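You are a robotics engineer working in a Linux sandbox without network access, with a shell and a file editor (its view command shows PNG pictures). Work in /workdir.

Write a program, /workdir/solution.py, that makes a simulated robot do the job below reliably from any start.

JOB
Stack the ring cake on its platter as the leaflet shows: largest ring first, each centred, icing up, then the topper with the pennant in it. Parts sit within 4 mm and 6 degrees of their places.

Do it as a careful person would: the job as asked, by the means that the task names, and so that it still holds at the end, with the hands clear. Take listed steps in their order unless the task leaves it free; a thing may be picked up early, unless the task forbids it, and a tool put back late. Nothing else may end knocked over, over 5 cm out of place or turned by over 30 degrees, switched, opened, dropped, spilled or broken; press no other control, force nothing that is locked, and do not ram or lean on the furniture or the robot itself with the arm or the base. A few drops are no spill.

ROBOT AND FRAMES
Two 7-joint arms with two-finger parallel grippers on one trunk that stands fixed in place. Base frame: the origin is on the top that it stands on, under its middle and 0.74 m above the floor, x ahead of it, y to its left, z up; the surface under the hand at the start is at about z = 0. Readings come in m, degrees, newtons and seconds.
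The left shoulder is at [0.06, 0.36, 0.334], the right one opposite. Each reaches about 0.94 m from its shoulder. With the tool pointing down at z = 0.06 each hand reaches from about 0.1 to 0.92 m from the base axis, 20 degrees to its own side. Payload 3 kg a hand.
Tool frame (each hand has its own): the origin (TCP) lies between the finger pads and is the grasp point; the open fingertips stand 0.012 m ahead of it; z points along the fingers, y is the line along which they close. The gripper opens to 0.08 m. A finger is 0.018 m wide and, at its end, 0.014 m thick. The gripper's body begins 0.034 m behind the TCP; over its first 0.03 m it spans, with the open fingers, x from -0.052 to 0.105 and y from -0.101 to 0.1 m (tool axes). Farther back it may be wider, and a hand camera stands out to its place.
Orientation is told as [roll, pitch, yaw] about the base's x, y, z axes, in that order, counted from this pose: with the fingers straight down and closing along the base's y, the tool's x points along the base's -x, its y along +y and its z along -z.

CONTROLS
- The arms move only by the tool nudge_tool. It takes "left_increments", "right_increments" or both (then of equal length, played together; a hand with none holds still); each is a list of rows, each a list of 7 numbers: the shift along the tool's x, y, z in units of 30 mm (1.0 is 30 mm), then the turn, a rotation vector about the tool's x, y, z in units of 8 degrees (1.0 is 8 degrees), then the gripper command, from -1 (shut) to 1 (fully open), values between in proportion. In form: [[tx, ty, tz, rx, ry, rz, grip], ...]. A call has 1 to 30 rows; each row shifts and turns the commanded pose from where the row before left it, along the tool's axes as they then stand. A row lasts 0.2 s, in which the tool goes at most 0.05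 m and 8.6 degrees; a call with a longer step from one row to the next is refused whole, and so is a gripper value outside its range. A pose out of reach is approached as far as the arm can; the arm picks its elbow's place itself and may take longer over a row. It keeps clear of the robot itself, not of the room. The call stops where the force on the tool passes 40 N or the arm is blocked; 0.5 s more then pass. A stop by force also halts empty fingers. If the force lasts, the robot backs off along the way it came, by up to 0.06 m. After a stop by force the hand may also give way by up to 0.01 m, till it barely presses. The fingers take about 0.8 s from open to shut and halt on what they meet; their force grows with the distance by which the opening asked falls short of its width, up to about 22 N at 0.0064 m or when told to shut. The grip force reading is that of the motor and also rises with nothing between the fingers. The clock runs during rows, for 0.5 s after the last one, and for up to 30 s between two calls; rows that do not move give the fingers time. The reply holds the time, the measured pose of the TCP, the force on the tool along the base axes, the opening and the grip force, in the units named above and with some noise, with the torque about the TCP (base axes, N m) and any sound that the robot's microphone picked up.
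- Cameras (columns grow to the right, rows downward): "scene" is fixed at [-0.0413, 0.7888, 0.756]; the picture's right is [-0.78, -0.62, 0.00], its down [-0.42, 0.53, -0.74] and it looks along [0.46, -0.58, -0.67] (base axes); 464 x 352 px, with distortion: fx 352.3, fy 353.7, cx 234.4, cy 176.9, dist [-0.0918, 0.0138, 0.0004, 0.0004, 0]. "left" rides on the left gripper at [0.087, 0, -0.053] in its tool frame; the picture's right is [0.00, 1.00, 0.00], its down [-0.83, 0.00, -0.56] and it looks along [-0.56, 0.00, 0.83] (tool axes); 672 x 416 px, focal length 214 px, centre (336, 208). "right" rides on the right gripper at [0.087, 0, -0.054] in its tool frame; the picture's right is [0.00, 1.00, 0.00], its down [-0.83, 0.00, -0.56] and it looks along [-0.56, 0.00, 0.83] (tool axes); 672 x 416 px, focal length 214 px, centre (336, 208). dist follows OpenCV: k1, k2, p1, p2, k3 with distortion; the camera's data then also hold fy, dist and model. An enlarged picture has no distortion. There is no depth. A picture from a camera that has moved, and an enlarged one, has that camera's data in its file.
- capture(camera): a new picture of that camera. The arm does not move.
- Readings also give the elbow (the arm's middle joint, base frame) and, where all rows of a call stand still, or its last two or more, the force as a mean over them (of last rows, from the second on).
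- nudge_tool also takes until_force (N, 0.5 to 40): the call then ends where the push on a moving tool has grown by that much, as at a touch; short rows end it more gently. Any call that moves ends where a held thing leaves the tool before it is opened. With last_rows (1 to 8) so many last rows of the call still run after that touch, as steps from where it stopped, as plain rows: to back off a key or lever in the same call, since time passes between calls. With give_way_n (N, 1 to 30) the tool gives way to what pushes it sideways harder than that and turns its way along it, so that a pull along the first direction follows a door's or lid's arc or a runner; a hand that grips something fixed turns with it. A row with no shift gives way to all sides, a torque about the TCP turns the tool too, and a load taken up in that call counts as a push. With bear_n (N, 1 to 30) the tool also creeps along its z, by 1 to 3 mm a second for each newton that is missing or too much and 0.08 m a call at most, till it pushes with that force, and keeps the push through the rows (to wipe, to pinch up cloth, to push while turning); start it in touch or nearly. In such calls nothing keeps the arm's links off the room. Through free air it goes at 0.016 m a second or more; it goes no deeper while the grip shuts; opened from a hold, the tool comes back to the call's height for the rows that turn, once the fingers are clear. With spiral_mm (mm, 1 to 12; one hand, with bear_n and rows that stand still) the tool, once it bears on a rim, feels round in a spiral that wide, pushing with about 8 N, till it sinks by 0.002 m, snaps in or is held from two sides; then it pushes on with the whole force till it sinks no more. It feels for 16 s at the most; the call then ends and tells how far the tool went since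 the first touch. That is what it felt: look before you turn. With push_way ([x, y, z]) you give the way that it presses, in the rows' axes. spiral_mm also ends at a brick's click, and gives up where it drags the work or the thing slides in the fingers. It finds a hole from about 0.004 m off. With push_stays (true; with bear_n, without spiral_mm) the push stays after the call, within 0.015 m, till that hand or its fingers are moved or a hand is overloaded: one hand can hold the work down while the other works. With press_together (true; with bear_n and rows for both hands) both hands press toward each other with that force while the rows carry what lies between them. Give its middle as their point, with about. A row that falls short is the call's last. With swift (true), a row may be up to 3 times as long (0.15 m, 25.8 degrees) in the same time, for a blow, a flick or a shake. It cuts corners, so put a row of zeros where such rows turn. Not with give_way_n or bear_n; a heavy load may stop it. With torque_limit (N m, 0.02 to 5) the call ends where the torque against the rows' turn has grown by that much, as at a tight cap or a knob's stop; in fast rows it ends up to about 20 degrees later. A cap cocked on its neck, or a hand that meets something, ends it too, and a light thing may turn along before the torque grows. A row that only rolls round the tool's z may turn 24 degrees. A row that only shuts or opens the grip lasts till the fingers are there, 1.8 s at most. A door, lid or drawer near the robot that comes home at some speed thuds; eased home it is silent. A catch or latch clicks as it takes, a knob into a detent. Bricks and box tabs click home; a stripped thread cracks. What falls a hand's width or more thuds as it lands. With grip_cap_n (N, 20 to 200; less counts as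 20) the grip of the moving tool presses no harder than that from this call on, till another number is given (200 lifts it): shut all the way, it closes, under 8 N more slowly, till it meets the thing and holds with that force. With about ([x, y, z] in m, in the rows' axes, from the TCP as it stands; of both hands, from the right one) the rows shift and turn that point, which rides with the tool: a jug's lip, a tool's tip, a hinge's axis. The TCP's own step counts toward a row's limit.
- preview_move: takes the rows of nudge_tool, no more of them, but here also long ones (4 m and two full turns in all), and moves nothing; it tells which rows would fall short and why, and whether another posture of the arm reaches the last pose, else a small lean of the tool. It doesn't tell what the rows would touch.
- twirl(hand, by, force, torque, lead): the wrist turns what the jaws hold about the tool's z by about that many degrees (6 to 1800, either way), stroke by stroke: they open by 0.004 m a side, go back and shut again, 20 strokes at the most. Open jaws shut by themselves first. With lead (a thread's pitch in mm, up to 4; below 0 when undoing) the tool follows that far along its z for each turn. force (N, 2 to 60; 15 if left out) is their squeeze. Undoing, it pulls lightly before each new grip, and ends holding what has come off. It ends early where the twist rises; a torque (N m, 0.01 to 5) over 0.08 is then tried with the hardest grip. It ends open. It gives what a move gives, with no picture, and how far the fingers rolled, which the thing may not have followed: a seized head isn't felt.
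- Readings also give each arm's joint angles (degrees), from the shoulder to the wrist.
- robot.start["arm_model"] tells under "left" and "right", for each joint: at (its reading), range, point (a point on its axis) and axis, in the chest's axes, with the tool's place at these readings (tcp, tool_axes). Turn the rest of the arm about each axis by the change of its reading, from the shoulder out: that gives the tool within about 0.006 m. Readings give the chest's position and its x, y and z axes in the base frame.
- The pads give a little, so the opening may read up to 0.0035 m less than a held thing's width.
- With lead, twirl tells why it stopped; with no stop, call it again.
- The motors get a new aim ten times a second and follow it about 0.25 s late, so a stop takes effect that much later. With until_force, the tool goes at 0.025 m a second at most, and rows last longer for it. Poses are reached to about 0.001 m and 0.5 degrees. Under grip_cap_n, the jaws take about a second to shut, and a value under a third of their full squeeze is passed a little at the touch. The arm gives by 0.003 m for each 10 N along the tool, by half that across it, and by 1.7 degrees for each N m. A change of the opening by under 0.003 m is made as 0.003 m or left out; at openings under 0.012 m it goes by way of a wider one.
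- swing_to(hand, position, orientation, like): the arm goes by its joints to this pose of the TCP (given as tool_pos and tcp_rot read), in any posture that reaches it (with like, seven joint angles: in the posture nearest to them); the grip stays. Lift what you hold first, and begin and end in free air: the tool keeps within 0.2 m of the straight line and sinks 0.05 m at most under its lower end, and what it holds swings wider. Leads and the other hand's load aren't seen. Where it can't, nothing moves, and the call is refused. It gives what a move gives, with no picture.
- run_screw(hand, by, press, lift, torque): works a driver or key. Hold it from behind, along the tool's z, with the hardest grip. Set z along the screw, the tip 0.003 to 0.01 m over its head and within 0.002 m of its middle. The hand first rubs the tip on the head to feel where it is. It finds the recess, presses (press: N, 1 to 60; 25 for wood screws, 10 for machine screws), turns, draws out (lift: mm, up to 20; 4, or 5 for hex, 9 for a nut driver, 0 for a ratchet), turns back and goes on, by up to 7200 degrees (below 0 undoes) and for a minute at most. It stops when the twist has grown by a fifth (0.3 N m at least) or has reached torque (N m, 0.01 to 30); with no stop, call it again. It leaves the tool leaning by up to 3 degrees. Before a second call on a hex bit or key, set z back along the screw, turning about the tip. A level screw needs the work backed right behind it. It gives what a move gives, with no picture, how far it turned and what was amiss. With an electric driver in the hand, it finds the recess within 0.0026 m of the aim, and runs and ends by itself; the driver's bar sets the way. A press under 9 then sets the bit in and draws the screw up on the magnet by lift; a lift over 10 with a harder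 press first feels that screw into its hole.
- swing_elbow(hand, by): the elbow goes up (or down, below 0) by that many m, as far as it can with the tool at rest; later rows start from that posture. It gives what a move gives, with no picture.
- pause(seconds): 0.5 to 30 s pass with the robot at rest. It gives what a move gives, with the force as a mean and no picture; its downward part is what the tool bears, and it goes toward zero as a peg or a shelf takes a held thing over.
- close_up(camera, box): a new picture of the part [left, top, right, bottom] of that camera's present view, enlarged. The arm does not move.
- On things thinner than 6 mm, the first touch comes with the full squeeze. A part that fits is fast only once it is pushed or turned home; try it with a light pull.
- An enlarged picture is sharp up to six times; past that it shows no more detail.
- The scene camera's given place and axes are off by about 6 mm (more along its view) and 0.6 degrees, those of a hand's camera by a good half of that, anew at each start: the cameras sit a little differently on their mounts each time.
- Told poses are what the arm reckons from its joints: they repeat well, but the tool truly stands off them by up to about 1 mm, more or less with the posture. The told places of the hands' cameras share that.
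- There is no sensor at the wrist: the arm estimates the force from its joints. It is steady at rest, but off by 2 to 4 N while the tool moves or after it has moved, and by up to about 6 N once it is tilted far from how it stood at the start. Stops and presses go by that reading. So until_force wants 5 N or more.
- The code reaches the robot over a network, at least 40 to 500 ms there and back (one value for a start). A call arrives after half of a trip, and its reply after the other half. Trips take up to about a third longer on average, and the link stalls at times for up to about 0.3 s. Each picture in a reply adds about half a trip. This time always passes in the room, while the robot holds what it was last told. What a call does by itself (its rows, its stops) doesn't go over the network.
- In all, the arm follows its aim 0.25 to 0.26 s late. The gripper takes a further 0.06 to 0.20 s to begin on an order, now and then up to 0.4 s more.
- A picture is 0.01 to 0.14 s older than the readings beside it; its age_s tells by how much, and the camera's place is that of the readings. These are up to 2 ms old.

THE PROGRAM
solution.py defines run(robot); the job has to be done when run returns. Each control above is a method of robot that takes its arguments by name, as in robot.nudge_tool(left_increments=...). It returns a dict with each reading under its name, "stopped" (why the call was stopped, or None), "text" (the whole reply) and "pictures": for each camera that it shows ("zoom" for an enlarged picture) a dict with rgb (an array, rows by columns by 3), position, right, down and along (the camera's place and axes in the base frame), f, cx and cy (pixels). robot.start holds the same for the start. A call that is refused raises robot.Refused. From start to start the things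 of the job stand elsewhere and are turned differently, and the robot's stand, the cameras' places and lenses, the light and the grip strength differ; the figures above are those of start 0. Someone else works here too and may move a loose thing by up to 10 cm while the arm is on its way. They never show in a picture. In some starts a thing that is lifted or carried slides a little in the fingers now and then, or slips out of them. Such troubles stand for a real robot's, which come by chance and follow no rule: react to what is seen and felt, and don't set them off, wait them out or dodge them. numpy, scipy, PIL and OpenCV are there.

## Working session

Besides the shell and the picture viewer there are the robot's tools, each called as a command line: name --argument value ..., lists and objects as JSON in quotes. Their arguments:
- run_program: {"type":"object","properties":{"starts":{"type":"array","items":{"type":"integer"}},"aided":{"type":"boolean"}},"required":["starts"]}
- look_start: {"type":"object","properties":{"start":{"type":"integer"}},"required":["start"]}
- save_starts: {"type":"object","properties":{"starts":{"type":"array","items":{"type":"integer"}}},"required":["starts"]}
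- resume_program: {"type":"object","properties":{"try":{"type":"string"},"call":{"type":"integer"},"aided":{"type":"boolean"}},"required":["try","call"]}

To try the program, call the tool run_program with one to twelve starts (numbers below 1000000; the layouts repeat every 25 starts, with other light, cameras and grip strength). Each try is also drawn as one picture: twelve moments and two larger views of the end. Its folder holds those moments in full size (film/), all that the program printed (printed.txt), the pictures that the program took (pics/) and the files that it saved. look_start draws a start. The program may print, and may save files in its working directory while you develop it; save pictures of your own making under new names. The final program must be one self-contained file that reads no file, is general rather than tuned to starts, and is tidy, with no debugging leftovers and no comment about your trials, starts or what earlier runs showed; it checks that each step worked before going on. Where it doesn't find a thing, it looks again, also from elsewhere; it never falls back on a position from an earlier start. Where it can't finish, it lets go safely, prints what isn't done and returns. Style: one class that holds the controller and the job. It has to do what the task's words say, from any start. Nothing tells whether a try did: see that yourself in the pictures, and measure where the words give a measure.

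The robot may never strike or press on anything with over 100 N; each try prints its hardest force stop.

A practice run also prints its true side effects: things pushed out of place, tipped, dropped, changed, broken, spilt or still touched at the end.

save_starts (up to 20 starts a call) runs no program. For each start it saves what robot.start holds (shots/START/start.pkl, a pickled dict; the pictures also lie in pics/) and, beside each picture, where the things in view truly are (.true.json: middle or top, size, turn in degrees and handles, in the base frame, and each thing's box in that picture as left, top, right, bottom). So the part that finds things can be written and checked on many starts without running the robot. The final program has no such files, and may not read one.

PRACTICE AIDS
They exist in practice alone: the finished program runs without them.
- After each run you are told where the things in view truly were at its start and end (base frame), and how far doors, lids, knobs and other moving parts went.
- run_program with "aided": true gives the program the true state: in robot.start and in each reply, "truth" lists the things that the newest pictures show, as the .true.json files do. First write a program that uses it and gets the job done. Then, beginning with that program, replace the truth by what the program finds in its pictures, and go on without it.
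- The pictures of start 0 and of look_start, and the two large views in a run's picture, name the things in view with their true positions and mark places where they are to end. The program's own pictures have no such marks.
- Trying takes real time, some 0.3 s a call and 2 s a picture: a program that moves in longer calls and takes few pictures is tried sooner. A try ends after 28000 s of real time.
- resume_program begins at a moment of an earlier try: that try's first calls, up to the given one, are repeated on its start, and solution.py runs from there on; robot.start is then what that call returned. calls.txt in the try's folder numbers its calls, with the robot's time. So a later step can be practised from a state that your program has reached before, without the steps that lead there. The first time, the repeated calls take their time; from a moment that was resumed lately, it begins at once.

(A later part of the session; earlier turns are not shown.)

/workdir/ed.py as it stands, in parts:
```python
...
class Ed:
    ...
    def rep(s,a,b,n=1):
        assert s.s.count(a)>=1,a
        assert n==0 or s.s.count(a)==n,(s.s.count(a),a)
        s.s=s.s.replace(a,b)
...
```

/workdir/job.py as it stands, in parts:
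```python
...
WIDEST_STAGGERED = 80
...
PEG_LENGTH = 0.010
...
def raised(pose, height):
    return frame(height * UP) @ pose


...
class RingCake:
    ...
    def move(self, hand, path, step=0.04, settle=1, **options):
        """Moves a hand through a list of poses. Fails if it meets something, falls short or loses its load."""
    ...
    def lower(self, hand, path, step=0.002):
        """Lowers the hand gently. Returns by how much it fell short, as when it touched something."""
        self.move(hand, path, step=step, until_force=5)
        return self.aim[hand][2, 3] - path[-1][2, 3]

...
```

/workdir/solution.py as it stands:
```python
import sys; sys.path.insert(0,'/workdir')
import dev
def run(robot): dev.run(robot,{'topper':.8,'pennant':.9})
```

```bash
cd /workdir; sed -n 700,1035p job.py
```

```text
        reach = min(np.sqrt(hole ** 2 - FINGER_HALF ** 2), 0.0507)
        touch = 2 * (reach - FINGER_THICK)
        return touch - 0.013, touch + 0.0024, 1.05 * (np.sqrt(hole ** 2 - reach ** 2) - FINGER_HALF)

    def grasp(self, name, yaw, pitch):
        """The pose of the hand in the frame of the thing that it holds."""
        rotation, lean = facing(yaw, pitch), np.radians(pitch)
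        if name in RINGS:
            back = TIP_AHEAD + (FINGER_HALF * np.sin(lean) - 0.0065) / np.cos(lean)
            return frame(0.008 * UP - back * rotation[:, 2] + self.grip_plan(name)[2] * facing(yaw)[:, 0], rotation)
        if abs(pitch) < 45:
            return frame((0.02 if name == "topper" else 0.071) * UP, rotation)
        height, back = (0.02, 0.006) if name == "topper" else (0.044, 0.01 + FINGER_HALF * np.cos(lean))
        return frame(height * UP - back * rotation[:, 2], rotation)

    def wide_enough(self, name, grip):
        """The opening with which to arrive for a grip; one that lies askew to the part needs more."""
        slant = abs(grip[2, 1])
        if name == "pennant":
            return (0.024 + 0.014 * slant) / np.sqrt(1.001 - slant ** 2)
        return 0.056 if name == "topper" and slant > 0.1 else self.grip_plan(name)[0]

    def grip_choices(self, hand, name, pose, pitch, balls):
        """The ways to hold a thing in a pose with level jaws: a score, the wrist's roll, the yaw and the hand's pose."""
        boxes = self.hand_boxes(self.grip_plan(name)[0])
        balls = balls[np.linalg.norm(balls[:, :2] - pose[:2, 3], axis=1) < 0.25]
        choices = []
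        for yaw in range(0, 360, 10):
            grasp = pose @ self.grasp(name, yaw, pitch)
            ease = min(self.ease(hand, grasp), self.ease(hand, raised(grasp, 0.05)))
            if ease > 0 and abs(grasp[2, 1]) < 0.1 and (upright(pose) or (grasp[2, 2] < -0.85 and grasp[2, 0] > -0.2)):
                room = min(self.clearance(raised(grasp, z), boxes, balls) for z in (0, 0.03, 0.07))
                if room > 0.001:
                    choices.append((ease + 2 * min(room / 0.012, 1), self.posture(hand, grasp)[2], yaw, grasp))
        return choices

    def plan(self, name):
        """Chooses how to bring a part to its seat: the hand, its grip on the part, and its pose at the end."""
        best, best_score, pose = None, -np.inf, self.things[name]
        cake = self.obstacles(name, "platter", *self.stack)
        pitches = (-85, -75) if not upright(pose) else (0,) if name == "pennant" else (0, 10, 18, 24, 32, 40)
        for hand, pitch in product(HANDS, pitches):
            picks = self.grip_choices(hand, name, pose, pitch, cake if name in self.stack else self.obstacles(name))
            drops = self.grip_choices(hand, name, self.seat(name), pitch, cake if upright(pose) else self.obstacles(name))
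            effort = abs(pose[1, 3] - self.shoulder[hand][1]) + upright(pose) * pitch / 25
            roll = self.posture(hand, self.aim[hand])[2]
            for (pick_score, pick_roll, yaw, _), (drop_score, drop_roll, drop_yaw, release) in product(picks, drops):
                twist = 0 if sideways(release) else abs(drop_roll - pick_roll)
                if twist > 150 or (name in RINGS and name <= WIDEST_STAGGERED and (drop_yaw - yaw) % 30):
                    continue
                if name == "pennant" and yaw % 180 != 90 * upright(pose):
                    continue
                score = pick_score + drop_score - twist / 150 - abs(pick_roll - roll) / 500 - effort
                score += 0.5 * (name == "pennant" and drop_yaw == yaw)
                if score > best_score:
                    best, best_score = (hand, self.grasp(name, yaw, pitch), release), score
        return best

    def plan_detour(self, name):
        """Chooses how to bring a lying part to the open middle of the board, turned handily for the next grip."""
        best, best_score, pose, balls = None, -np.inf, self.things[name], self.obstacles(name)
        heading = np.degrees(np.arctan2(pose[1, 2], pose[0, 2]))
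        heights, back = ((0.0105,), 0.003) if name == "topper" else ((0.044, 0.028, 0.012), 0.01)
        for hand, yaw, pitch, height in product(HANDS, range(0, 360, 10), (0, -12, 12, 25), heights):
            rotation = facing(heading + yaw, pitch)
            grasp = frame(place_points(pose, height * UP) - (back + FINGER_HALF * abs(rotation[2, 0])) * rotation[:, 2], rotation)
            grip = np.linalg.inv(pose) @ grasp
            ease = min(self.ease(hand, grasp), self.ease(hand, raised(grasp, 0.05)))
            if ease <= 0 or self.wide_enough(name, grip) > 0.08:
                continue
            boxes = self.hand_boxes(self.wide_enough(name, grip))
            room = min(self.clearance(raised(grasp, z), boxes, balls) for z in (0, 0.03, 0.07))
            askew = abs(np.sin(np.radians(yaw * (2 if name == "topper" else 1))))
            for aside in range(-80, 81, 40) if room > 0.001 else ():
                release = frame([*self.board.mean(0) + [0, -0.15], grasp[2, 3]], facing(85 + aside + yaw, pitch))
                score = ease + self.ease(hand, release) + 3 * min(room / 0.008, 1) - 2 * askew
                score += 20 * height - abs(pitch) / 30 - abs(aside) / 100
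                if self.ease(hand, release) > 0 and score > best_score:
                    best, best_score = (hand, grip, release), score
        return best

    # ------------------------------------------------------------------ handling

    def take_hold(self, hand, name):
        """Closes the fingers on a thing, or spreads them in a large ring, and tells whether they met it."""
        free, hold, _ = self.grip_plan(name)
        if hold < free:
            width, force = self.set_opening(hand, hold)
            return force > 0.6 if name in RINGS else width > hold + 0.003
        for asked in (hold, min(hold + 0.0031, 0.08)):
            if asked - self.set_opening(hand, asked)[0] > 0.001:
                return True
        return False

    def let_go(self, hand, name):
        """Frees the fingers and draws the hand back."""
        if self.held[hand]:
            self.things[name] = self.tool(hand) @ self.held[hand][1]
        self.held[hand] = None
        free, width = self.grip_plan(name)[0], self.readings[hand + "_gripper_width"]
        self.set_opening(hand, free if name in RINGS else max(free, min(width + 0.015, 0.06)))
        way = -self.aim[hand][:3, 2] if sideways(self.aim[hand]) else UP
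        self.move(hand, [frame(0.04 * way) @ self.aim[hand]], step=0.015)

    def lower(self, hand, path, step=0.002):
        """Lowers the hand gently. Returns by how much it fell short, as when it touched something."""
        self.move(hand, path, step=step, until_force=5)
        return self.aim[hand][2, 3] - path[-1][2, 3]

    def see_held(self, hand):
        """Returns the pose of the held ring or topper in the tool's frame, or None if it is not seen there."""
        name, held = self.held[hand]
        pose = self.tool(hand) @ held
        view = self.look(hand, place_points(pose, 0.015 * UP), 2.5) if name == "topper" else self.look(hand)
        squeeze = np.eye(4)
        if name in RINGS and name <= WIDEST_ACROSS:
            squeeze[:3, :3] += (view.opening * 1000 / name - 1) * np.outer(held[1, :3], held[1, :3])
        fits = [self.fit([view], {name: (raised(pose, -slide) @ squeeze, (0.002, give, 0.03))}, 0.005)
                for slide, give in ((0, 0), (0.005, 0.003), (0.011, 0.003))]
        shares = np.array([fit[1][name] for fit in fits])
        best = np.argmax(shares + [0.08, 0, 0])
        seen = np.linalg.inv(view.tool) @ fits[best][0][name] @ np.linalg.inv(squeeze)
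        slide = np.linalg.norm((seen - held)[:3, 3])
        if shares[best] < 0.4 or slide > 0.014:
            return None
        return seen if shares[best] > 0.75 or (shares[best] > 0.6 and slide > 0.003) else held

    def check_hold(self, hand):
        """Tells whether the hand still has its load, by touch and by sight, and notes how it lies in the fingers."""
        name, held = self.held[hand]
        felt = self.feels_hold(hand)
        seen = self.see_held(hand) if name != "pennant" else None
        if felt or (seen is not None and seen is not held):
            self.held[hand] = (name, held if seen is None else seen)
            return True
        self.fallen = True
        self.let_go(hand, name)
        return False

    def pick(self, hand, name, grip):
        """Takes a thing, after two more looks at it on the way down. Fails if it has moved or isn't held well."""
        self.opening[hand] = self.wide_enough(name, grip)
        guide = "platter" if name in self.stack else name
        for height in (0.075, 0.03):
            before = self.things[name]
            above = raised(before @ grip, height)
            if not (self.travel(hand, above) if height > 0.05 else self.move(hand, [above])):
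                return False
            view = self.look(hand, place_points(before, 0.035 * UP), 2) if guide in ("topper", "pennant") else self.look(hand)
            if not self.see(view, guide) or np.linalg.norm((self.things[name] - before)[:3, 3]) > 0.006:
                return False
        grasp = self.things[name] @ grip
        self.move(hand, [raised(grasp, 0.024)], settle=0)
        if name == "pennant" and not upright(self.things[name]):
            short = self.lower(hand, [raised(grasp, 0.004), raised(grasp, -0.004)], 0.0015) - 0.008
            self.move(hand, [raised(self.aim[hand], 0.0008)])
        else:
            short = self.lower(hand, [grasp], 0.003)
        if short > 0.002 or not self.take_hold(hand, name):
            self.let_go(hand, name)
            return False
        held = np.linalg.inv(self.tool(hand)) @ self.things[name]
        held[1, 3] = 0  # the fingers centre what they hold
        self.held[hand] = (name, held)
        if name in self.stack:
            self.stack.remove(name)
        self.move(hand, [raised(grasp, 0.03)], step=0.012)
        if self.check_hold(hand) and name in RINGS and np.linalg.norm((self.held[hand][1] - held)[:3, 3]) > 0.004:
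            self.set_down(hand, grasp)
        return self.held[hand] is not None

    def set_down(self, hand, release):
        """Sets the load down on what lies below the given pose of the hand."""
        name = self.held[hand][0]
        above = raised(release, 0.03)
        if self.swing(hand, above) if sideways(self.aim[hand]) else self.cross(hand, above):
            self.lower(hand, [raised(release, 0.001)])
        self.let_go(hand, name)

    def over_seat(self, hand, rotation, gap):
        """The pose of the hand in which what it holds stands upright, that far above its seat."""
        name, held = self.held[hand]
        rotation = turn(np.cross(rotation @ held[:3, 2], UP)) @ rotation
        return frame(self.seat(name)[:3, 3] + gap * UP - rotation @ held[:3, 3], rotation)

    def carry(self, hand, rotation):
        """Brings the load over its seat, and looks from there whether the platter is still where it was."""
        name = self.held[hand][0]
        gap = {"topper": PEG_LENGTH, "pennant": SOCKET_DEPTH + 0.006}.get(name, 0) + 0.014
        for _ in range(4):
            goal, before = self.over_seat(hand, rotation, gap), self.things["platter"]
            route = self.swing if sideways(goal) else self.cross
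            if not route(hand, goal) or (name == "topper" and not self.check_hold(hand)):
                return False
            if not sideways(goal) and not self.see(self.look(hand), "platter"):
                self.move(hand, [raised(goal, 0.08)])
                if not self.spot("platter", [self.look(hand)]):
                    return False
            elif np.linalg.norm(self.things["platter"] - before) < 0.004:
                return self.feels_hold(hand)
        return False

    def put(self, hand, rotation):
        """Lowers a ring or the topper onto its seat and lets go once it is down."""
        name = self.held[hand][0]
        gaps = (PEG_LENGTH + 0.006, 0.0012) if name == "topper" else (0.008, 0.0023)
        path = [self.over_seat(hand, rotation, gap) for gap in gaps]
        if self.lower(hand, path, 0.003) > 0.002:
            self.move(hand, [raised(path[0], 0.008)])
            return False
        self.let_go(hand, name)
        return True

    def sight_pennant(self, hand, guesses):
        """Measures the pennant against the topper with the cameras of both hands."""
        point = self.things["topper"][:3, 3] + 0.06 * UP
        views = [self.look(hand, point + 0.015 * UP, 1.3 if sideways(self.aim[hand]) else 2),
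                 self.look(OTHER[hand], point, 3.5)]
        topper = self.fit(views, {"topper": (self.things["topper"], (0.003, 0.002, 0.02))}, 0.005)[0]["topper"]
        fits = [self.fit(views, {"topper": (topper, (0.002, 0.002, 0.02)), "pennant": (guess, (0.002, 0.002, 0.04))}, 0.002)
                for guess in guesses]
        poses, share, _ = max(fits, key=lambda fit: fit[1]["pennant"])
        if min(share.values()) < 0.5:
            return None
        self.things["topper"] = poses["topper"]
        return poses["pennant"]

    def insert(self, hand, rotation):
        """Guides the pennant's foot into the topper while the other hand's camera watches from the side."""
        watcher, turned = OTHER[hand], facing(135 * SIDE[hand], -37)
        eye = self.things["topper"][:3, 3] + 0.04 * UP - 0.26 * turned @ [-0.56, 0, 0.83]
        self.working.add(watcher)
        if not self.cross(watcher, frame(eye - turned @ CAMERA, turned)):
            return False
        aside = np.cross(rotation[:, 1], UP)
        offsets = [y * aside - z * UP for y in (0, -0.003, 0.003) for z in np.arange(-0.003, 0.016, 0.003)]
        for attempt in range(6):
            pose = self.sight_pennant(hand, [frame(offset) @ self.tool(hand) @ self.held[hand][1] for offset in offsets])
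            if pose is None or not self.feels_hold(hand):
                return False
            self.held[hand] = ("pennant", np.linalg.inv(self.tool(hand)) @ pose)
            miss = pose[:3, 3] - place_points(self.things["topper"], TOPPER_HEIGHT * UP)
            if miss[2] < 0.005 and np.hypot(*miss[:2]) < 0.0006 + 0.0002 * attempt:
                break
            lag = (self.aim[hand] - self.tool(hand))[:3, 3] * [1, 1, 0] * (miss[2] < 0.005)
            self.move(hand, [frame(lag) @ self.over_seat(hand, rotation, SOCKET_DEPTH + gap) for gap in (0.01, 0.003)], step=0.003)
            offsets = [-z * UP for z in np.arange(0, 0.01, 0.003)]
        else:
            return False
        if self.lower(hand, [raised(self.aim[hand], 0.002 - SOCKET_DEPTH - miss[2])]) > 0.008:
            self.move(hand, [self.over_seat(hand, rotation, SOCKET_DEPTH + 0.02)], step=0.01)
            return False
        self.let_go(hand, "pennant")
        return True

    # ------------------------------------------------------------------ the job

    def see_seated(self, hand, name):
        """Looks for a part on top of the cake, and notes its pose if it is there."""
        seat = self.seat(name)
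        if name == "pennant":
            guess = frame(seat[:3, 3], self.things[name][:3, :3])
            pose = self.sight_pennant(hand, [guess]) if len(self.working) == 2 else None
            self.things[name] = guess if pose is None else pose
            return pose is not None
        self.things[name] = seat
        view = self.look_down(hand, seat[:3, 3], max(0.3, seat[2, 3] + 0.2))
        return bool(view) and self.see(view, "platter") and self.see(view, name)

    def check(self, hand, name):
        """Finds a part anew, on the cake if it was last over it, and tells whether it sits in its place."""
        if np.hypot(*(self.things[name] - self.seat(name))[:2, 3]) < 0.06:
            if name not in self.stack:
                self.stack.append(name)
            if self.see_seated(hand, name):
                pose, seat = self.things[name], self.seat(name)
                centre = seat if name == "pennant" else self.things["platter"]
                level = pose[2, 2] > np.cos(np.radians(5)) and abs(pose[2, 3] - seat[2, 3]) < 0.003
                return level and np.hypot(*(pose - centre)[:2, 3]) < 0.003
            self.stack.remove(name)
        if not self.find(name):
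            del self.things[name]
        return False

    def install(self, hand, name, grip, release):
        """Takes a part and brings it to its seat or, lying, to a handier spot; what can't be placed is put back."""
        if not self.pick(hand, name, grip):
            return
        if not upright(release @ np.linalg.inv(grip)):
            self.set_down(hand, release)
            return
        for _ in range(3):
            deliver = self.insert if name == "pennant" else self.put
            if (self.carry(hand, release[:3, :3]) and deliver(hand, release[:3, :3])) or not self.held[hand]:
                return
            if not self.feels_hold(hand) and not self.check_hold(hand):
                return
            if OTHER[hand] in self.working:
                self.park(OTHER[hand])
        self.set_down(hand, self.things[name] @ grip)
        self.find("platter")

    def build(self):
        """Installs the parts in their order, stepping back if a fall has upset one. Returns how many are in place."""
        done, attempts = 0, dict.fromkeys(PARTS, 0)
        while done < len(PARTS):
            name = PARTS[done]
            attempts[name] += 1
            if attempts[name] > 8 or not (name in self.things or self.find(name)):
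                break
            plan = self.plan(name) or (None if upright(self.things[name]) else self.plan_detour(name))
            if plan is None:
                break
            hand, grip, release = plan
            self.fallen = False
            self.install(hand, name, grip, release)
            if self.check(hand, name):
                done += 1
            elif self.fallen and done and name not in self.stack and not self.check(hand, PARTS[done - 1]):
                done -= 1
        return done

    def run(self):
        done = self.build() if self.survey() else 0
        for hand in sorted(self.working):
            self.park(hand)
        left = [f"ring of {name} mm" if name in RINGS else name for name in PARTS[done:]]
        print("Not in place: " + ", ".join(left) if left else "The cake is stacked, with topper and pennant.")


def run(robot):
    RingCake(robot).run()
```

```bash
cd /workdir; cat dev.py; cat rep.sh; cat crop.py; cat ed.py
```

```text
import sys,pickle,time; sys.path.insert(0,'/workdir')
from job import *
def key(t):
    k=t['name'].split()[-1]
    return k
class Spy:
    """logs every call; keeps the truth"""
    def __init__(s,robot):
        s.r=robot; s.start=robot.start; s.Refused=robot.Refused; s.log=[]; s.T={}; s.tag=''; s.held=None; s.time=0; s.last=robot.start; s.upd('start',robot.start,{})
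    def upd(s,m,r,kw):
        if 'time' in r: s.time=r['time']; s.last=r
        for t in r.get('truth',[]):
            k=key(t)
            if k=='ring': k=int(round(max(t['size'])*100)*10)
            if k in s.T and k!=s.held and k not in('t-shirt',) and np.linalg.norm(np.subtract(t['centre'],s.T[k]['centre']))>.0025: print('   MOVED',k,s.T[k]['centre'],t['centre'],'tilt',t.get('tilt'),m,s.time,'L',s.last['left_tool_pos'],'R',s.last['right_tool_pos'])
            s.T[k]=t
        if r.get('stopped') or r.get('heard') or 'out of reach' in r.get('text',''): print('   !',s.time,m,str(r.get('stopped'))[:110],r.get('heard'),[l[:200] for l in r.get('text','').split('\n') if 'out of reach' in l][:1] or '')
        s.log.append(dict(m=m,hand=kw.get('camera'),tag=s.tag,r={k:v for k,v in r.items() if k not in('text','truth','pictures')},pictures=r.get('pictures'),T=dict(s.T),held=s.held,last={k:v for k,v in s.last.items() if k.startswith(('left','right','time'))}))
    def __getattr__(s,m):
        f=getattr(s.r,m)
        def call(**kw):
            try: r=f(**kw)
            except s.Refused as e: print('   REFUSED',m,kw if m=='swing_to' else '',e); raise
            s.upd(m,r,kw); return r
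        return call

def true(T,k):
    t=T[k]; c=np.array(t['centre'],float); f,tp=t['foot_top_z']
    if k in RINGS: c[2]-=.0066
    elif k=='platter': c[2]=tp
    elif k=='topper': c[2]=tp-.031
    else: c+=[0,.0185,0]; c[2]=f
    return frame(c)
mm=lambda v:','.join('%.1f'%x for x in np.asarray(v)*1000)
brief=lambda t:t and '%s tilt %s yaw %s'%(t['centre'],t['tilt'],t['yaw'])
class Dev(RingCake):
    """the real program, with a log of what it believes against the truth"""
    inject={}; count=None; rng=None; lifted=False
    def err(s,k,pose):
        if k not in s.robot.T: return '?'
        if s.robot.T[k]['tilt']>8 or pose[2,2]<.99: return 'FALLEN mid %s tilt %.0f head %.0f | %s'%(place_points(pose,np.array({'topper':[0,0,.0105],'pennant':[0,-.0185,.0425]}.get(k,[0,0,.0065]))).round(3).tolist(),np.degrees(np.arccos(min(1,pose[2,2]))),np.degrees(np.arctan2(pose[1,2],pose[0,2])),brief(s.robot.T[k]))
        return mm((pose-true(s.robot.T,k))[:3,3])
    def look(s,hand,point=None,zoom=1.0):
        s.robot.tag=' '.join([sys._getframe(2 if sys._getframe(1).f_code.co_name in('<listcomp>','look_down') else 1).f_code.co_name,str(getattr(s,'now',''))]); v=super().look(hand,point,zoom); s.robot.log[-1]['state']=dict(things=dict(s.things),stack=list(s.stack),held=dict(s.held),mount=dict(s.mount),board=s.board,fixtures=s.fixtures,opening=dict(s.opening),working=set(s.working)); s.robot.tag=''; return v
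    def nudge(s,h,rows,**o):
        if s.count is not None and s.held[h]:
            if s.count<len(rows):
                rows=[list(r) for r in rows[:s.count+1]]+[[0.]*7]; s.count=None; g=rows[0][6]
                for r in rows[-2:]: r[6]=min(1,g+.5)
                super().nudge(h,rows); print('   INJECT',s.held[h][0],s.readings[h+'_tool_pos'],'call',len(s.robot.log)-1); super().nudge(h,[[0.]*6+[g]]*2); return 'the held thing left the tool'
            s.count-=len(rows)
        return super().nudge(h,rows,**o)
    def pick(s,h,name,grip):
        s.count=None; ok=super().pick(h,name,grip)
        if ok and s.inject.get(name,0)>s.rng.random(): s.count=int(s.rng.integers(0,17)); s.inject={**s.inject,name:s.inject[name]/4}
        return ok
    def fit(s,*a,**k):
        r=super().fit(*a,**k); s.share=r[1]; s.best=max(getattr(s,'best',0),min(r[1].values())); return r
    def survey(s):
        ok=super().survey(); print('survey',ok,s.board.round(3).tolist(),s.robot.time,' '.join('%s:%s'%(k,s.err(k,p)) for k,p in s.things.items())); return ok
    def plan_detour(s,name): return s.plan(name,True)
    def plan(s,name,detour=False):
        s.now=name; r=super().plan_detour(name) if detour else super().plan(name)
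        f=lambda T:(T[:3,3].round(3).tolist(),round(np.degrees(np.arctan2(-T[0,1],T[1,1]))),round(np.degrees(np.arccos(min(1,-T[2,2])))))
        print('DETOUR' if detour else 'PLAN',name,r and (r[0],f(s.things[name]@r[1]),f(r[2])),s.robot.time,len(s.robot.log)-1); return r
    def see(s,view,name):
        ok=super().see(view,name); print('   see',name,'%.2f'%s.share[name],s.err(name,s.things[name]),'' if ok else 'FAIL'); return ok
    def spot(s,name,views,ways=None):
        s.best=0; ok=super().spot(name,views,ways)
        if len(views)<4 or not ok: print('   SPOT',name,ok,'%.2f'%s.best,s.err(name,s.things[name]) if ok else brief(s.robot.T.get(name)),len(s.robot.log)-1)
        return ok
    def take_hold(s,h,name):
        s.robot.held=name; ok=super().take_hold(h,name); print('   grip',round(s.opening[h],4),s.readings[h+'_gripper_width'],s.readings[h+'_gripper_force'],'z',s.readings[h+'_tool_pos'][2],'' if ok else 'FAIL'); return ok
    def let_go(s,h,name):
        s.count=None; super().let_go(h,name); s.robot.held=None
    def lower(s,h,path,step=.002):
        r=super().lower(h,path,step)
        if r>.0005: print('   SHORT',mm([r]),s.readings[h+'_wrist_force'])
        return r
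    def see_held(s,h):
        s.best=0; name,old=s.held[h]; r=super().see_held(h)
        print('   held',name,'%.2f'%s.best,'UNSEEN %s'%brief(s.robot.T.get(name)) if r is None else 'd %s err %s tilt %.1f/%s'%(mm(s.tool(h)[:3,:3]@(r-old)[:3,3]),s.err(name,s.tool(h)@r),np.degrees(np.arccos(min(1,(s.tool(h)@r)[2,2]))),s.robot.T[name]['tilt']),s.readings[h+'_gripper_width'],s.readings[h+'_gripper_force']); return r
    def check_hold(s,h):
        name=s.held[h][0]; ok=super().check_hold(h)
        if not ok: print('   LOST',name,s.readings[h+'_tool_pos'],s.robot.time)
        return ok
    def sight_pennant(s,h,g):
        s.best=0; r=super().sight_pennant(h,g); print('   sight %.2f'%s.best,'FAIL' if r is None else (mm(r[:3,3]-place_points(s.things['topper'],.031*UP)),np.degrees(r[:2,2]).round(1).tolist(),s.err('topper',s.things['topper']))); return r
    def check(s,h,name):
        ok=super().check(h,name); T=s.robot.T; print('   check',name,'' if ok else 'FAIL',name in s.things and mm((s.things[name]-s.seat(name))[:3,3]),'true',mm((true(T,name)-true(T,'platter'))[:3,3]),T[name]['tilt'],s.robot.time); return ok
def run(robot,inject={}):
    sys.stdout=open('out.txt','w',buffering=1); spy=Spy(robot); j=Dev(spy); j.inject=inject; j.rng=np.random.default_rng(int(np.asarray(robot.start['pictures']['scene']['rgb']).sum()))
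    try: j.run()
    except Exception:
        import traceback; traceback.print_exc(file=sys.stdout)
    finally:
        try: spy.capture(camera='scene')
        except Exception: pass
        print('END',' '.join('%s:%s'%(k,','.join('%.0f'%x for x in (true(spy.T,k)-true(spy.T,'platter'))[:2,3]*1000)+('/%d'%spy.T[k]['tilt'] if spy.T[k]['tilt']>2 else '')) for k in PARTS if k in spy.T),spy.time)
        pickle.dump(spy.log,open('log.pkl','wb'))
for d in runs/$1_start*; do echo "== $d $(grep -E '^END' $d/out.txt | cut -c5-)"; grep -E "FAIL|LOST|INJECT|UNSEEN|DETOUR|SPOT|REFUSED|Not in|Error|would|blocked|None [0-9]" $d/out.txt | grep -v "^   !.*\(left the tool\|as was asked\)" | cut -c1-${2:-130} | head -${3:-10}; grep -E "^   held" $d/out.txt | awk '$4=="d"{split($5,a,","); if (a[3]<-2.5||a[1]*a[1]+a[2]*a[2]>6) print}' | cut -c1-80; done
from off import *
def crop(run,i,k,half=.06,size=330,c=None):
    L=LOG(run); i=near(L,i); e=L[i]; p=list(e['pictures'].values())[0]; c=np.array(e['T'][k]['centre'] if c is None else c)-p['position']; z=c@p['along']; u=np.array([c@p['right'],c@p['down']])/z*p['f']+[p['cx'],p['cy']]
    w=int(p['f']/z*half); im=cv2.getRectSubPix(p['rgb'],(2*w,2*w),tuple(map(float,u))); im=cv2.resize(im,(size,size),interpolation=cv2.INTER_CUBIC)[...,::-1].copy(); cv2.putText(im,f'{run[-7:]} {i}',(2,12),0,.4,(0,255,255)); return im
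def near(L,i):
    while 'state' not in L[i]: i-=1
    return i
_c={}
def LOG(run):
    if run not in _c: _c[run]=pickle.load(open(f'runs/{run}/log.pkl','rb'))
    return _c[run]
def restore(run,i):
    L=LOG(run); k=int(run.split('start')[1]); j=RingCake(SimpleNamespace(start=pickle.load(open(f'shots/{k%25}/start.pkl','rb'))))
    i=near(L,i); st=L[i]['state']
    for a in('things','held','mount','opening'): setattr(j,a,dict(st[a]))
    j.stack=list(st['stack']); j.board=st['board']; j.fixtures=st['fixtures']; j.working=set(st['working'])
    g=j.ground(0); j.area=np.all(np.abs(g[..., :2] - j.board.mean(0)) < np.ptp(j.board, axis=0) / 2 + 0.02, axis=2)
    v=V(j,L,i); j.aim={h:j.tool(h) for h in HANDS}
    return L,j,v
if __name__=='__main__':
    sheet([crop('031_start19',403,'pennant',.08),crop('031_start21',327,'pennant',.08),crop('031_start21',335,'pennant',.08),crop('031_start16',221,70,.1),crop('031_start20',310,'topper',.05),crop('031_start21',327,'pennant',.08,c=[.508,.089,.009])],3)
import re
class Ed:
    def __init__(s,f='job.py'): s.f=f; s.s=open(f).read()
    def rep(s,a,b,n=1):
        assert s.s.count(a)>=1,a
        assert n==0 or s.s.count(a)==n,(s.s.count(a),a)
        s.s=s.s.replace(a,b)
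    def method(s,name,new):
        m=re.search(r'^    def %s\(.*?(?=^    def |^    # ---|^\ndef run)'%name,s.s,re.S|re.M); assert m,name
        s.s=s.s[:m.start()]+(new.strip('\n')+'\n\n' if new else '')+s.s[m.end():]
    def __enter__(s): return s
    def __exit__(s,t,*a):
        if t is None: open(s.f,'w').write(s.s)
```

```bash
cd /workdir; cat > e.py <<'EOF'
from ed import Ed
with Ed() as e:
    e.rep('''        gaps = (PEG_LENGTH + 0.006, 0.0012) if name == "topper" else (0.008, 0.0023)
''','''        gaps = (PEG_LENGTH + 0.006, 0.0012) if name == "topper" else (0.008, 0.0023 if name > WIDEST_STAGGERED else 0.0033)
''')
    e.rep('''            short = self.lower(hand, [raised(grasp, 0.004), raised(grasp, -0.004)], 0.0015) - 0.008
            self.move(hand, [raised(self.aim[hand], 0.0008)])
''','''            short = self.lower(hand, [raised(grasp, 0.004), raised(grasp, -0.004)], 0.0015) - 0.008
            self.move(hand, [raised(self.aim[hand], -0.0007)])
''')
    e.rep("(0, -12, 12, 25), heights)", "(0, -12, 12, 25) if name == \"topper\" else (0, -6, 6), heights)")
    e.rep('''        slide = np.linalg.norm((seen - held)[:3, 3])
        if shares[best] < 0.4 or slide > 0.014:
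''','''        slide = np.linalg.norm((seen - held)[:3, 3])
        if shares[best] < 0.4 or slide > 0.014:
''')
EOF
python e.py; cp job.py solution.py; cat off.py | head -40; python crop.py
```

```text
"""offline harness"""
import pickle,time,sys,numpy as np,cv2
from job import *
from types import SimpleNamespace
def load(run):
    L=pickle.load(open(f'runs/{run}/log.pkl','rb')); k=int(run.split('start')[1])
    st=pickle.load(open(f'shots/{k%25}/start.pkl','rb'))
    j=RingCake(SimpleNamespace(start=st)); j.area=1.0; return L,j
def hand_of(L,i):
    while not any(h in (L[i]['pictures'] or {}) for h in HANDS): i-=1
    return [h for h in HANDS if h in L[i]['pictures']][0]
def V(j,L,i,h=None):
    e=L[i]; h=h or e.get('hand') or hand_of(L,i); j.readings=e['last']; return j.view(h,list(e['pictures'].values())[0])
def true(e,k):
    t=e['T'][k]; c=np.array(t['centre'],float); f,tp=t['foot_top_z']
    if k in RINGS: c[2]-=.0066
    elif k=='platter': c[2]=tp
    elif k=='topper': c[2]=tp-.031
    else: c+=[0,.0185,0]; c[2]=f
    return frame(c)
def draw(j,v,poses,reach=.002,k=1):
    im=cv2.resize((np.exp(v.colour)-8).clip(0,255).astype(np.uint8)[...,::-1],None,fx=k,fy=k,interpolation=cv2.INTER_CUBIC)
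    for n,p in poses.items():
        P,N,o,px=j.edges(v,n,p,reach,j.screens(n,poses))
        for u,oo,w in zip(j.project(v,P),o,j.project(v,P+np.nan_to_num(o)[:,None]*N)):
            u=(u+.5)*k; w=(w+.5)*k
            cv2.circle(im,(int(u[0]),int(u[1])),0 if k==1 else 1,(0,255,0) if abs(oo)<.0008 else (0,0,255),-1)
    return im
def sheet(ims,cols,out='m1.png'):
    while len(ims)%cols: ims.append(0*ims[0])
    cv2.imwrite(out,np.vstack([np.hstack(ims[i:i+cols]) for i in range(0,len(ims),cols)]))
```

View /workdir/m1.png

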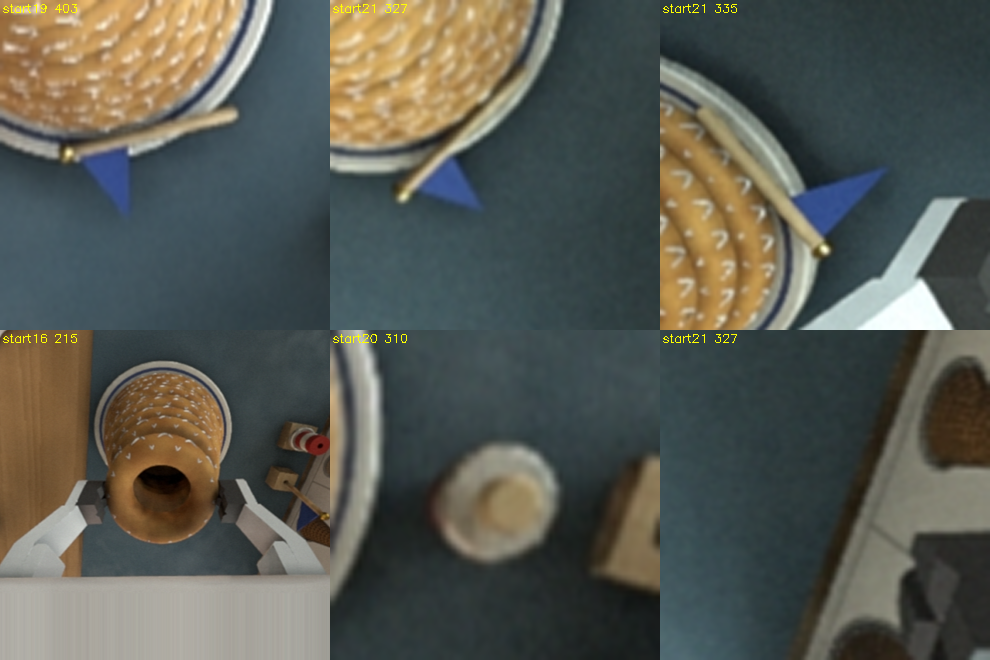

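run_program --starts '[117,123,124,116]'

```text
start 117: the program ran to its end; ended at 468 s after 313 calls; force stops 0; side effects: none; picture: runs/032_start117/film.png
truly, at the start (base frame, m): almond cake ring middle [0.44, -0.255, 0.012], turned -90.0 degrees; almond cake ring middle [0.445, -0.075, 0.012], turned -90.0 degrees; almond cake ring middle [0.45, 0.445, 0.012], turned -90.0 degrees; almond cake ring middle [0.285, 0.005, 0.012], turned -90.0 degrees; almond cake ring middle [0.31, 0.385, 0.012], turned -90.0 degrees; almond cake ring middle [0.295, -0.14, 0.012], turned -90.0 degrees; almond cake ring middle [0.273, -0.285, 0.012], turned -170.0 degrees; almond cake ring middle [0.47, 0.07, 0.012], turned -90.0 degrees; almond cake ring middle [0.465, 0.31, 0.012], turned -90.0 degrees; almond cake ring middle [0.33, 0.498, 0.012], turned -90.0 degrees; almond cake ring middle [0.44, -0.255, 0.012], turned -90.0 degrees; striped cake topper middle [0.485, 0.225, 0.029], turned -90.0 degrees; cake pennant middle [0.485, 0.14, 0.046], turned -90.0 degrees; ring cake leaflet middle [0.63, 0.095, 0.133], turned -90.0 degrees; cake platter middle [0.3, 0.2, 0.015], turned -90.0 degrees; pastry board middle [0.36, 0.095, 0.013], turned -90.0 degrees
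truly, at the end (base frame, m): almond cake ring middle [0.3, 0.2, 0.032], turned -29.0 degrees; almond cake ring middle [0.3, 0.201, 0.045], turned -55.0 degrees; almond cake ring middle [0.3, 0.199, 0.058], turned -140.0 degrees; almond cake ring middle [0.299, 0.201, 0.071], turned -85.0 degrees; almond cake ring middle [0.3, 0.2, 0.084], turned -130.0 degrees; almond cake ring middle [0.299, 0.201, 0.097], turned -64.0 degrees; almond cake ring middle [0.3, 0.203, 0.11], turned -151.0 degrees; almond cake ring middle [0.301, 0.201, 0.123], turned -75.0 degrees; almond cake ring middle [0.301, 0.199, 0.136], turned -120.0 degrees; almond cake ring middle [0.301, 0.198, 0.149], turned -136.0 degrees; almond cake ring middle [0.3, 0.202, 0.162], turned -31.0 degrees; striped cake topper middle [0.3, 0.201, 0.178], turned -79.0 degrees; cake pennant middle [0.3, 0.181, 0.216], turned -90.0 degrees
The cake is stacked, with topper and pennant.

start 123: the program ran to its end; ended at 457 s after 313 calls; force stops 0; side effects: none; picture: runs/032_start123/film.png
truly, at the start (base frame, m): almond cake ring middle [0.44, -0.205, 0.012], turned -90.0 degrees; almond cake ring middle [0.445, -0.025, 0.012], turned -90.0 degrees; almond cake ring middle [0.45, 0.495, 0.012], turned -90.0 degrees; almond cake ring middle [0.285, 0.055, 0.012], turned -90.0 degrees; almond cake ring middle [0.31, 0.435, 0.012], turned -90.0 degrees; almond cake ring middle [0.295, -0.09, 0.012], turned -90.0 degrees; almond cake ring middle [0.29, -0.225, 0.012], turned -90.0 degrees; almond cake ring middle [0.47, 0.12, 0.012], turned -90.0 degrees; almond cake ring middle [0.465, 0.36, 0.012], turned -90.0 degrees; almond cake ring middle [0.33, 0.548, 0.012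], turned -90.0 degrees; almond cake ring middle [0.44, -0.205, 0.012], turned -90.0 degrees; striped cake topper middle [0.485, 0.275, 0.029], turned -90.0 degrees; cake pennant middle [0.485, 0.19, 0.046], turned -90.0 degrees; ring cake leaflet middle [0.63, 0.145, 0.133], turned -90.0 degrees; cake platter middle [0.3, 0.25, 0.015], turned -90.0 degrees; pastry board middle [0.36, 0.145, 0.013], turned -90.0 degrees
truly, at the end (base frame, m): almond cake ring middle [0.3, 0.251, 0.032], turned 0.0 degrees; almond cake ring middle [0.3, 0.251, 0.045], turned -65.0 degrees; almond cake ring middle [0.3, 0.25, 0.058], turned -130.0 degrees; almond cake ring middle [0.3, 0.251, 0.071], turned -85.0 degrees; almond cake ring middle [0.301, 0.249, 0.084], turned -130.0 degrees; almond cake ring middle [0.3, 0.251, 0.097], turned -75.0 degrees; almond cake ring middle [0.301, 0.25, 0.11], turned -70.0 degrees; almond cake ring middle [0.301, 0.251, 0.123], turned -75.0 degrees; almond cake ring middle [0.301, 0.249, 0.136], turned -90.0 degrees; almond cake ring middle [0.301, 0.249, 0.149], turned -135.0 degrees; almond cake ring middle [0.3, 0.251, 0.162], turned -31.0 degrees; striped cake topper middle [0.3, 0.251, 0.178], turned -79.0 degrees; cake pennant middle [0.3, 0.231, 0.216], turned -89.0 degrees
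The cake is stacked, with topper and pennant.

start 124: the program ran to its end; ended at 431 s after 298 calls; force stops 0; side effects: none; picture: runs/032_start124/film.png
truly, at the start (base frame, m): almond cake ring middle [0.44, -0.205, 0.012], turned -90.0 degrees; almond cake ring middle [0.445, -0.025, 0.012], turned -90.0 degrees; almond cake ring middle [0.45, 0.495, 0.012], turned -90.0 degrees; almond cake ring middle [0.285, 0.055, 0.012], turned -90.0 degrees; almond cake ring middle [0.31, 0.435, 0.012], turned -90.0 degrees; almond cake ring middle [0.295, -0.09, 0.012], turned -90.0 degrees; almond cake ring middle [0.29, -0.225, 0.012], turned -90.0 degrees; almond cake ring middle [0.47, 0.12, 0.012], turned -90.0 degrees; almond cake ring middle [0.465, 0.36, 0.012], turned -90.0 degrees; almond cake ring middle [0.33, 0.548, 0.012], turned -90.0 degrees; almond cake ring middle [0.44, -0.205, 0.012], turned -90.0 degrees; striped cake topper middle [0.485, 0.275, 0.029], turned -90.0 degrees; cake pennant middle [0.485, 0.19, 0.046], turned -90.0 degrees; ring cake leaflet middle [0.63, 0.145, 0.133], turned -90.0 degrees; cake platter middle [0.3, 0.25, 0.015], turned -90.0 degrees; pastry board middle [0.36, 0.145, 0.013], turned -90.0 degrees
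truly, at the end (base frame, m): almond cake ring middle [0.3, 0.25, 0.032], turned 0.0 degrees; almond cake ring middle [0.299, 0.25, 0.045], turned -55.0 degrees; almond cake ring middle [0.3, 0.25, 0.058], turned -130.0 degrees; almond cake ring middle [0.3, 0.251, 0.071], turned -85.0 degrees; almond cake ring middle [0.3, 0.249, 0.084], turned -130.0 degrees; almond cake ring middle [0.299, 0.251, 0.097], turned -75.0 degrees; almond cake ring middle [0.3, 0.251, 0.11], turned -71.0 degrees; almond cake ring middle [0.3, 0.251, 0.123], turned -74.0 degrees; almond cake ring middle [0.301, 0.249, 0.136], turned -90.0 degrees; almond cake ring middle [0.301, 0.25, 0.149], turned -135.0 degrees; almond cake ring middle [0.3, 0.251, 0.162], turned -31.0 degrees; striped cake topper middle [0.3, 0.252, 0.178], turned -78.0 degrees; cake pennant middle [0.485, 0.19, 0.046], turned -90.0 degrees
Not in place: pennant

start 116: the program ran to its end; ended at 448 s after 314 calls; force stops 0; side effects: none; picture: runs/032_start116/film.png
truly, at the start (base frame, m): almond cake ring middle [0.44, -0.255, 0.012], turned -90.0 degrees; almond cake ring middle [0.445, -0.075, 0.012], turned -90.0 degrees; almond cake ring middle [0.45, 0.445, 0.012], turned -90.0 degrees; almond cake ring middle [0.285, 0.005, 0.012], turned -90.0 degrees; almond cake ring middle [0.31, 0.385, 0.012], turned -90.0 degrees; almond cake ring middle [0.295, -0.14, 0.012], turned -90.0 degrees; almond cake ring middle [0.29, -0.275, 0.012], turned -90.0 degrees; almond cake ring middle [0.47, 0.07, 0.012], turned -90.0 degrees; almond cake ring middle [0.449, 0.314, 0.012], turned -73.0 degrees; almond cake ring middle [0.33, 0.498, 0.012], turned -90.0 degrees; almond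 cake ring middle [0.44, -0.255, 0.012], turned -90.0 degrees; striped cake topper middle [0.485, 0.225, 0.029], turned -90.0 degrees; cake pennant middle [0.485, 0.14, 0.046], turned -90.0 degrees; ring cake leaflet middle [0.63, 0.095, 0.133], turned -90.0 degrees; pastry board middle [0.36, 0.095, 0.013], turned -90.0 degrees; cake platter middle [0.3, 0.2, 0.015], turned -90.0 degrees
truly, at the end (base frame, m): almond cake ring middle [0.301, 0.2, 0.032], turned -30.0 degrees; almond cake ring middle [0.301, 0.2, 0.045], turned -55.0 degrees; almond cake ring middle [0.299, 0.199, 0.058], turned -140.0 degrees; almond cake ring middle [0.3, 0.2, 0.071], turned -85.0 degrees; almond cake ring middle [0.3, 0.199, 0.084], turned -130.0 degrees; almond cake ring middle [0.3, 0.201, 0.097], turned -64.0 degrees; almond cake ring middle [0.301, 0.202, 0.11], turned -61.0 degrees; almond cake ring middle [0.301, 0.201, 0.123], turned -75.0 degrees; almond cake ring middle [0.301, 0.2, 0.136], turned -103.0 degrees; almond cake ring middle [0.3, 0.199, 0.149], turned -136.0 degrees; almond cake ring middle [0.301, 0.201, 0.162], turned -60.0 degrees; striped cake topper middle [0.3, 0.201, 0.178], turned -79.0 degrees; cake pennant middle [0.3, 0.181, 0.215], turned -91.0 degrees
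The cake is stacked, with topper and pennant.
```

```bash
cd /workdir; ls runs/032_start124; tail -32 runs/032_start124/calls.txt | cut -c1-170; ls runs/032_start124/pics | tail -30
```

```text
calls.txt
film
film.png
pics
printed.txt
solution.py
267 390.8 s capture
268 392.7 s nudge_tool
269 393.9 s nudge_tool
270 395.3 s nudge_tool
271 396.5 s nudge_tool
272 399.2 s swing_to
273 400.2 s nudge_tool
274 400.3 s capture
275 402.1 s nudge_tool
276 403.8 s swing_to
277 405.5 s nudge_tool
278 405.6 s close_up
279 406.9 s nudge_tool
280 407.0 s close_up
281 407.8 s nudge_tool
282 410.2 s nudge_tool
283 411.6 s nudge_tool
284 413.0 s nudge_tool
285 413.1 s close_up
286 416.3 s nudge_tool
287 416.4 s close_up
288 416.5 s capture
289 419.0 s nudge_tool
290 420.2 s nudge_tool
291 421.6 s nudge_tool
292 422.6 s nudge_tool
293 424.1 s swing_to
294 425.0 s nudge_tool
295 425.1 s capture
296 426.1 s nudge_tool
297 430.3 s swing_to
298 431.1 s nudge_tool
276_left.json
276_left.png
281_left.json
281_left.png
284_left.json
284_left.png
291_left.json
291_left.png
297_right.json
297_right.png
300_right.json
300_right.png
305_right.json
305_right.png
307_right.json
307_right.png
315_right.json
315_right.png
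319_zoom.json
319_zoom.png
321_zoom.json
321_zoom.png
326_zoom.json
326_zoom.png
328_zoom.json
328_zoom.png
329_right.json
329_right.png
337_right.json
337_right.png
```

```bash
cd /workdir; python - <<'EOF'
import cv2,numpy as np
d='runs/032_start124/pics/'
ims=[cv2.resize(cv2.imread(d+n+'.png'),(504,312)) for n in('319_zoom','321_zoom','326_zoom','328_zoom','329_right','337_right')]
cv2.imwrite('m1.png',np.vstack([np.hstack(ims[:2]),np.hstack(ims[2:4]),np.hstack(ims[4:])]))
EOF
```

```text
(no output)
```

View /workdir/m1.png

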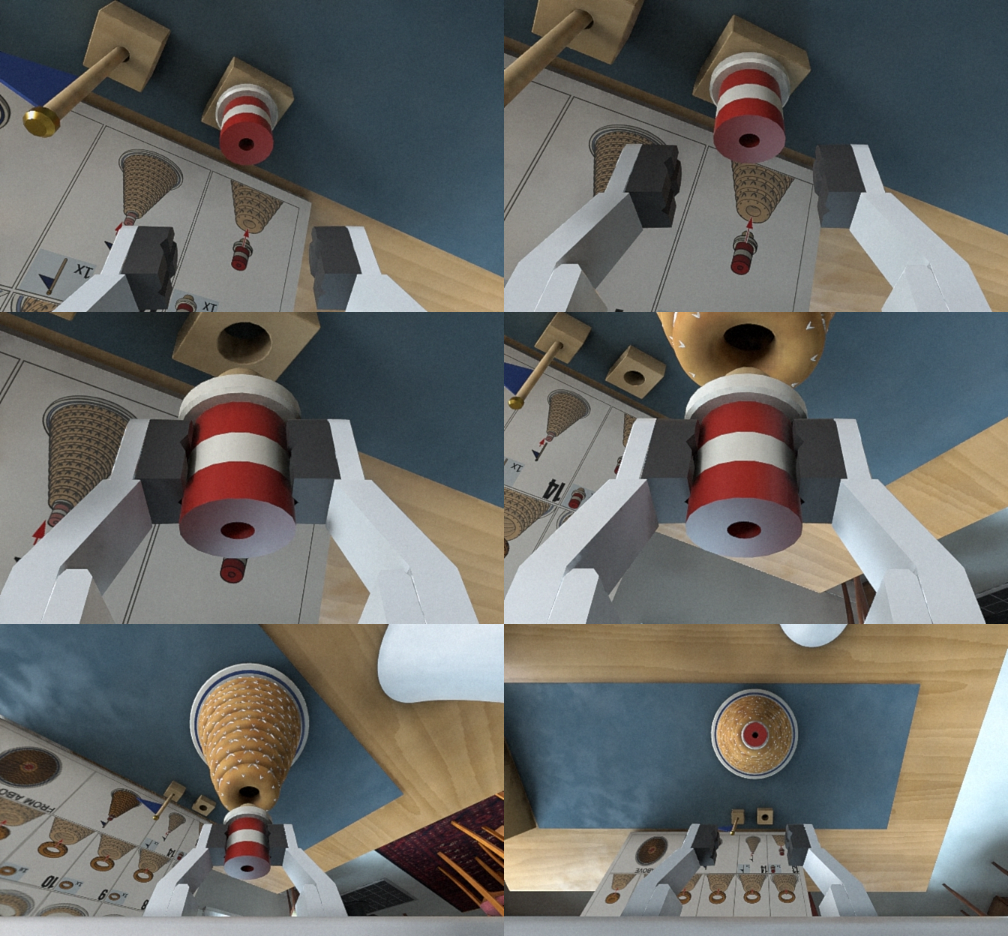

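```bash
cd /workdir; cat t17.py | head -30; cat runs/032_start124/pics/337_right.json; ls runs/032_start124/pics | grep png | head -12; head -24 runs/032_start124/calls.txt | tr '\n' ';'
```

```text
from crop import *
import json,glob
def layout(k):
    T={}
    for f in glob.glob(f'/workdir/shots/{k}/pics/*.true.json'):
        J=json.load(open(f)); J=J if isinstance(J,list) else J.get('things',J)
        for t in J:
            n=t['name'].split()[-1]; n=int(round(max(t['size'])*100)*10) if n=='ring' else n
            T[n]=t
    j=RingCake(SimpleNamespace(start=pickle.load(open(f'shots/{k}/start.pkl','rb'))))
    j.things={n:true({'T':T},n) for n in (*PARTS,'platter') if n in T}; dy=T['platter']['centre'][1]-.25
    j.board=np.array([[.196,-.294+dy],[.524,.584+dy]]); (near,right),(far,left)=j.board; middle=(left+right)/2
    j.fixtures=np.vstack([fences(j.board),[[.485,.275+dy,.005,.024],[.485,.209+dy,.01,.018]]])
    return j,dy
if __name__=='__main__':
  for k in (17,0):
    j,dy=layout(k); base=dict(j.things); print('layout',k)
    for name in (110,60):
        j.stack=[r for r in RINGS if r>name]; j.things={n:base[n] for n in('platter','topper','pennant')}
        for r in j.stack: j.things[r]=j.seat(r)
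        rows=[]
        for x in np.arange(.215,.52,.03):
            row=''
            for y in np.arange(.57,-.29,-.03)+dy:
                if np.hypot(x-.3,y-.25-dy)<.089+name/2000 or min(np.hypot(x-.485,y-dy-np.array([.275,.209])))<.018+name/2000: row+=' '; continue
                if x>.28 and -.2<y-dy and np.hypot(x-.3,y-.25-dy)>.13+name/2000 and x<.49: row+='.'; continue
                j.things[name]=frame([x,y,.005]); p=j.plan(name); row+=('#' if not p else p[0][0].upper() if p[1][2,2]>-.9 else p[0][0])
            rows.append(row)
        print(name); print('\n'.join(rows[::-1]))
{"position": [0.3005, 0.249, 0.3686], "right": [-0.0032, 1.0, 0.0009], "down": [0.9699, 0.0029, 0.2434], "along": [0.2434, 0.0017, -0.9699], "f": 214.1, "cx": 336.0, "cy": 208.0, "age_s": 0.042}000_left.png
000_right.png
000_scene.png
007_right.png
014_left.png
019_left.png
025_left.png
033_right.png
038_right.png
044_right.png
046_right.png
052_right.png
1 2.7 s swing_to;2 3.5 s nudge_tool;3 4.3 s nudge_tool;4 5.5 s swing_to;5 6.5 s nudge_tool;6 6.6 s capture;7 7.5 s nudge_tool;8 11.3 s swing_to;9 12.1 s nudge_tool;10 14.9 s swing_to;11 15.9 s nudge_tool;12 16.0 s capture;13 18.9 s nudge_tool;14 22.2 s swing_to;15 23.8 s nudge_tool;16 23.9 s capture;17 25.4 s nudge_tool;18 30.5 s swing_to;19 32.1 s nudge_tool;20 32.2 s capture;21 33.6 s nudge_tool;22 37.2 s swing_to;23 38.0 s nudge_tool;24 42.3 s swing_to;
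```

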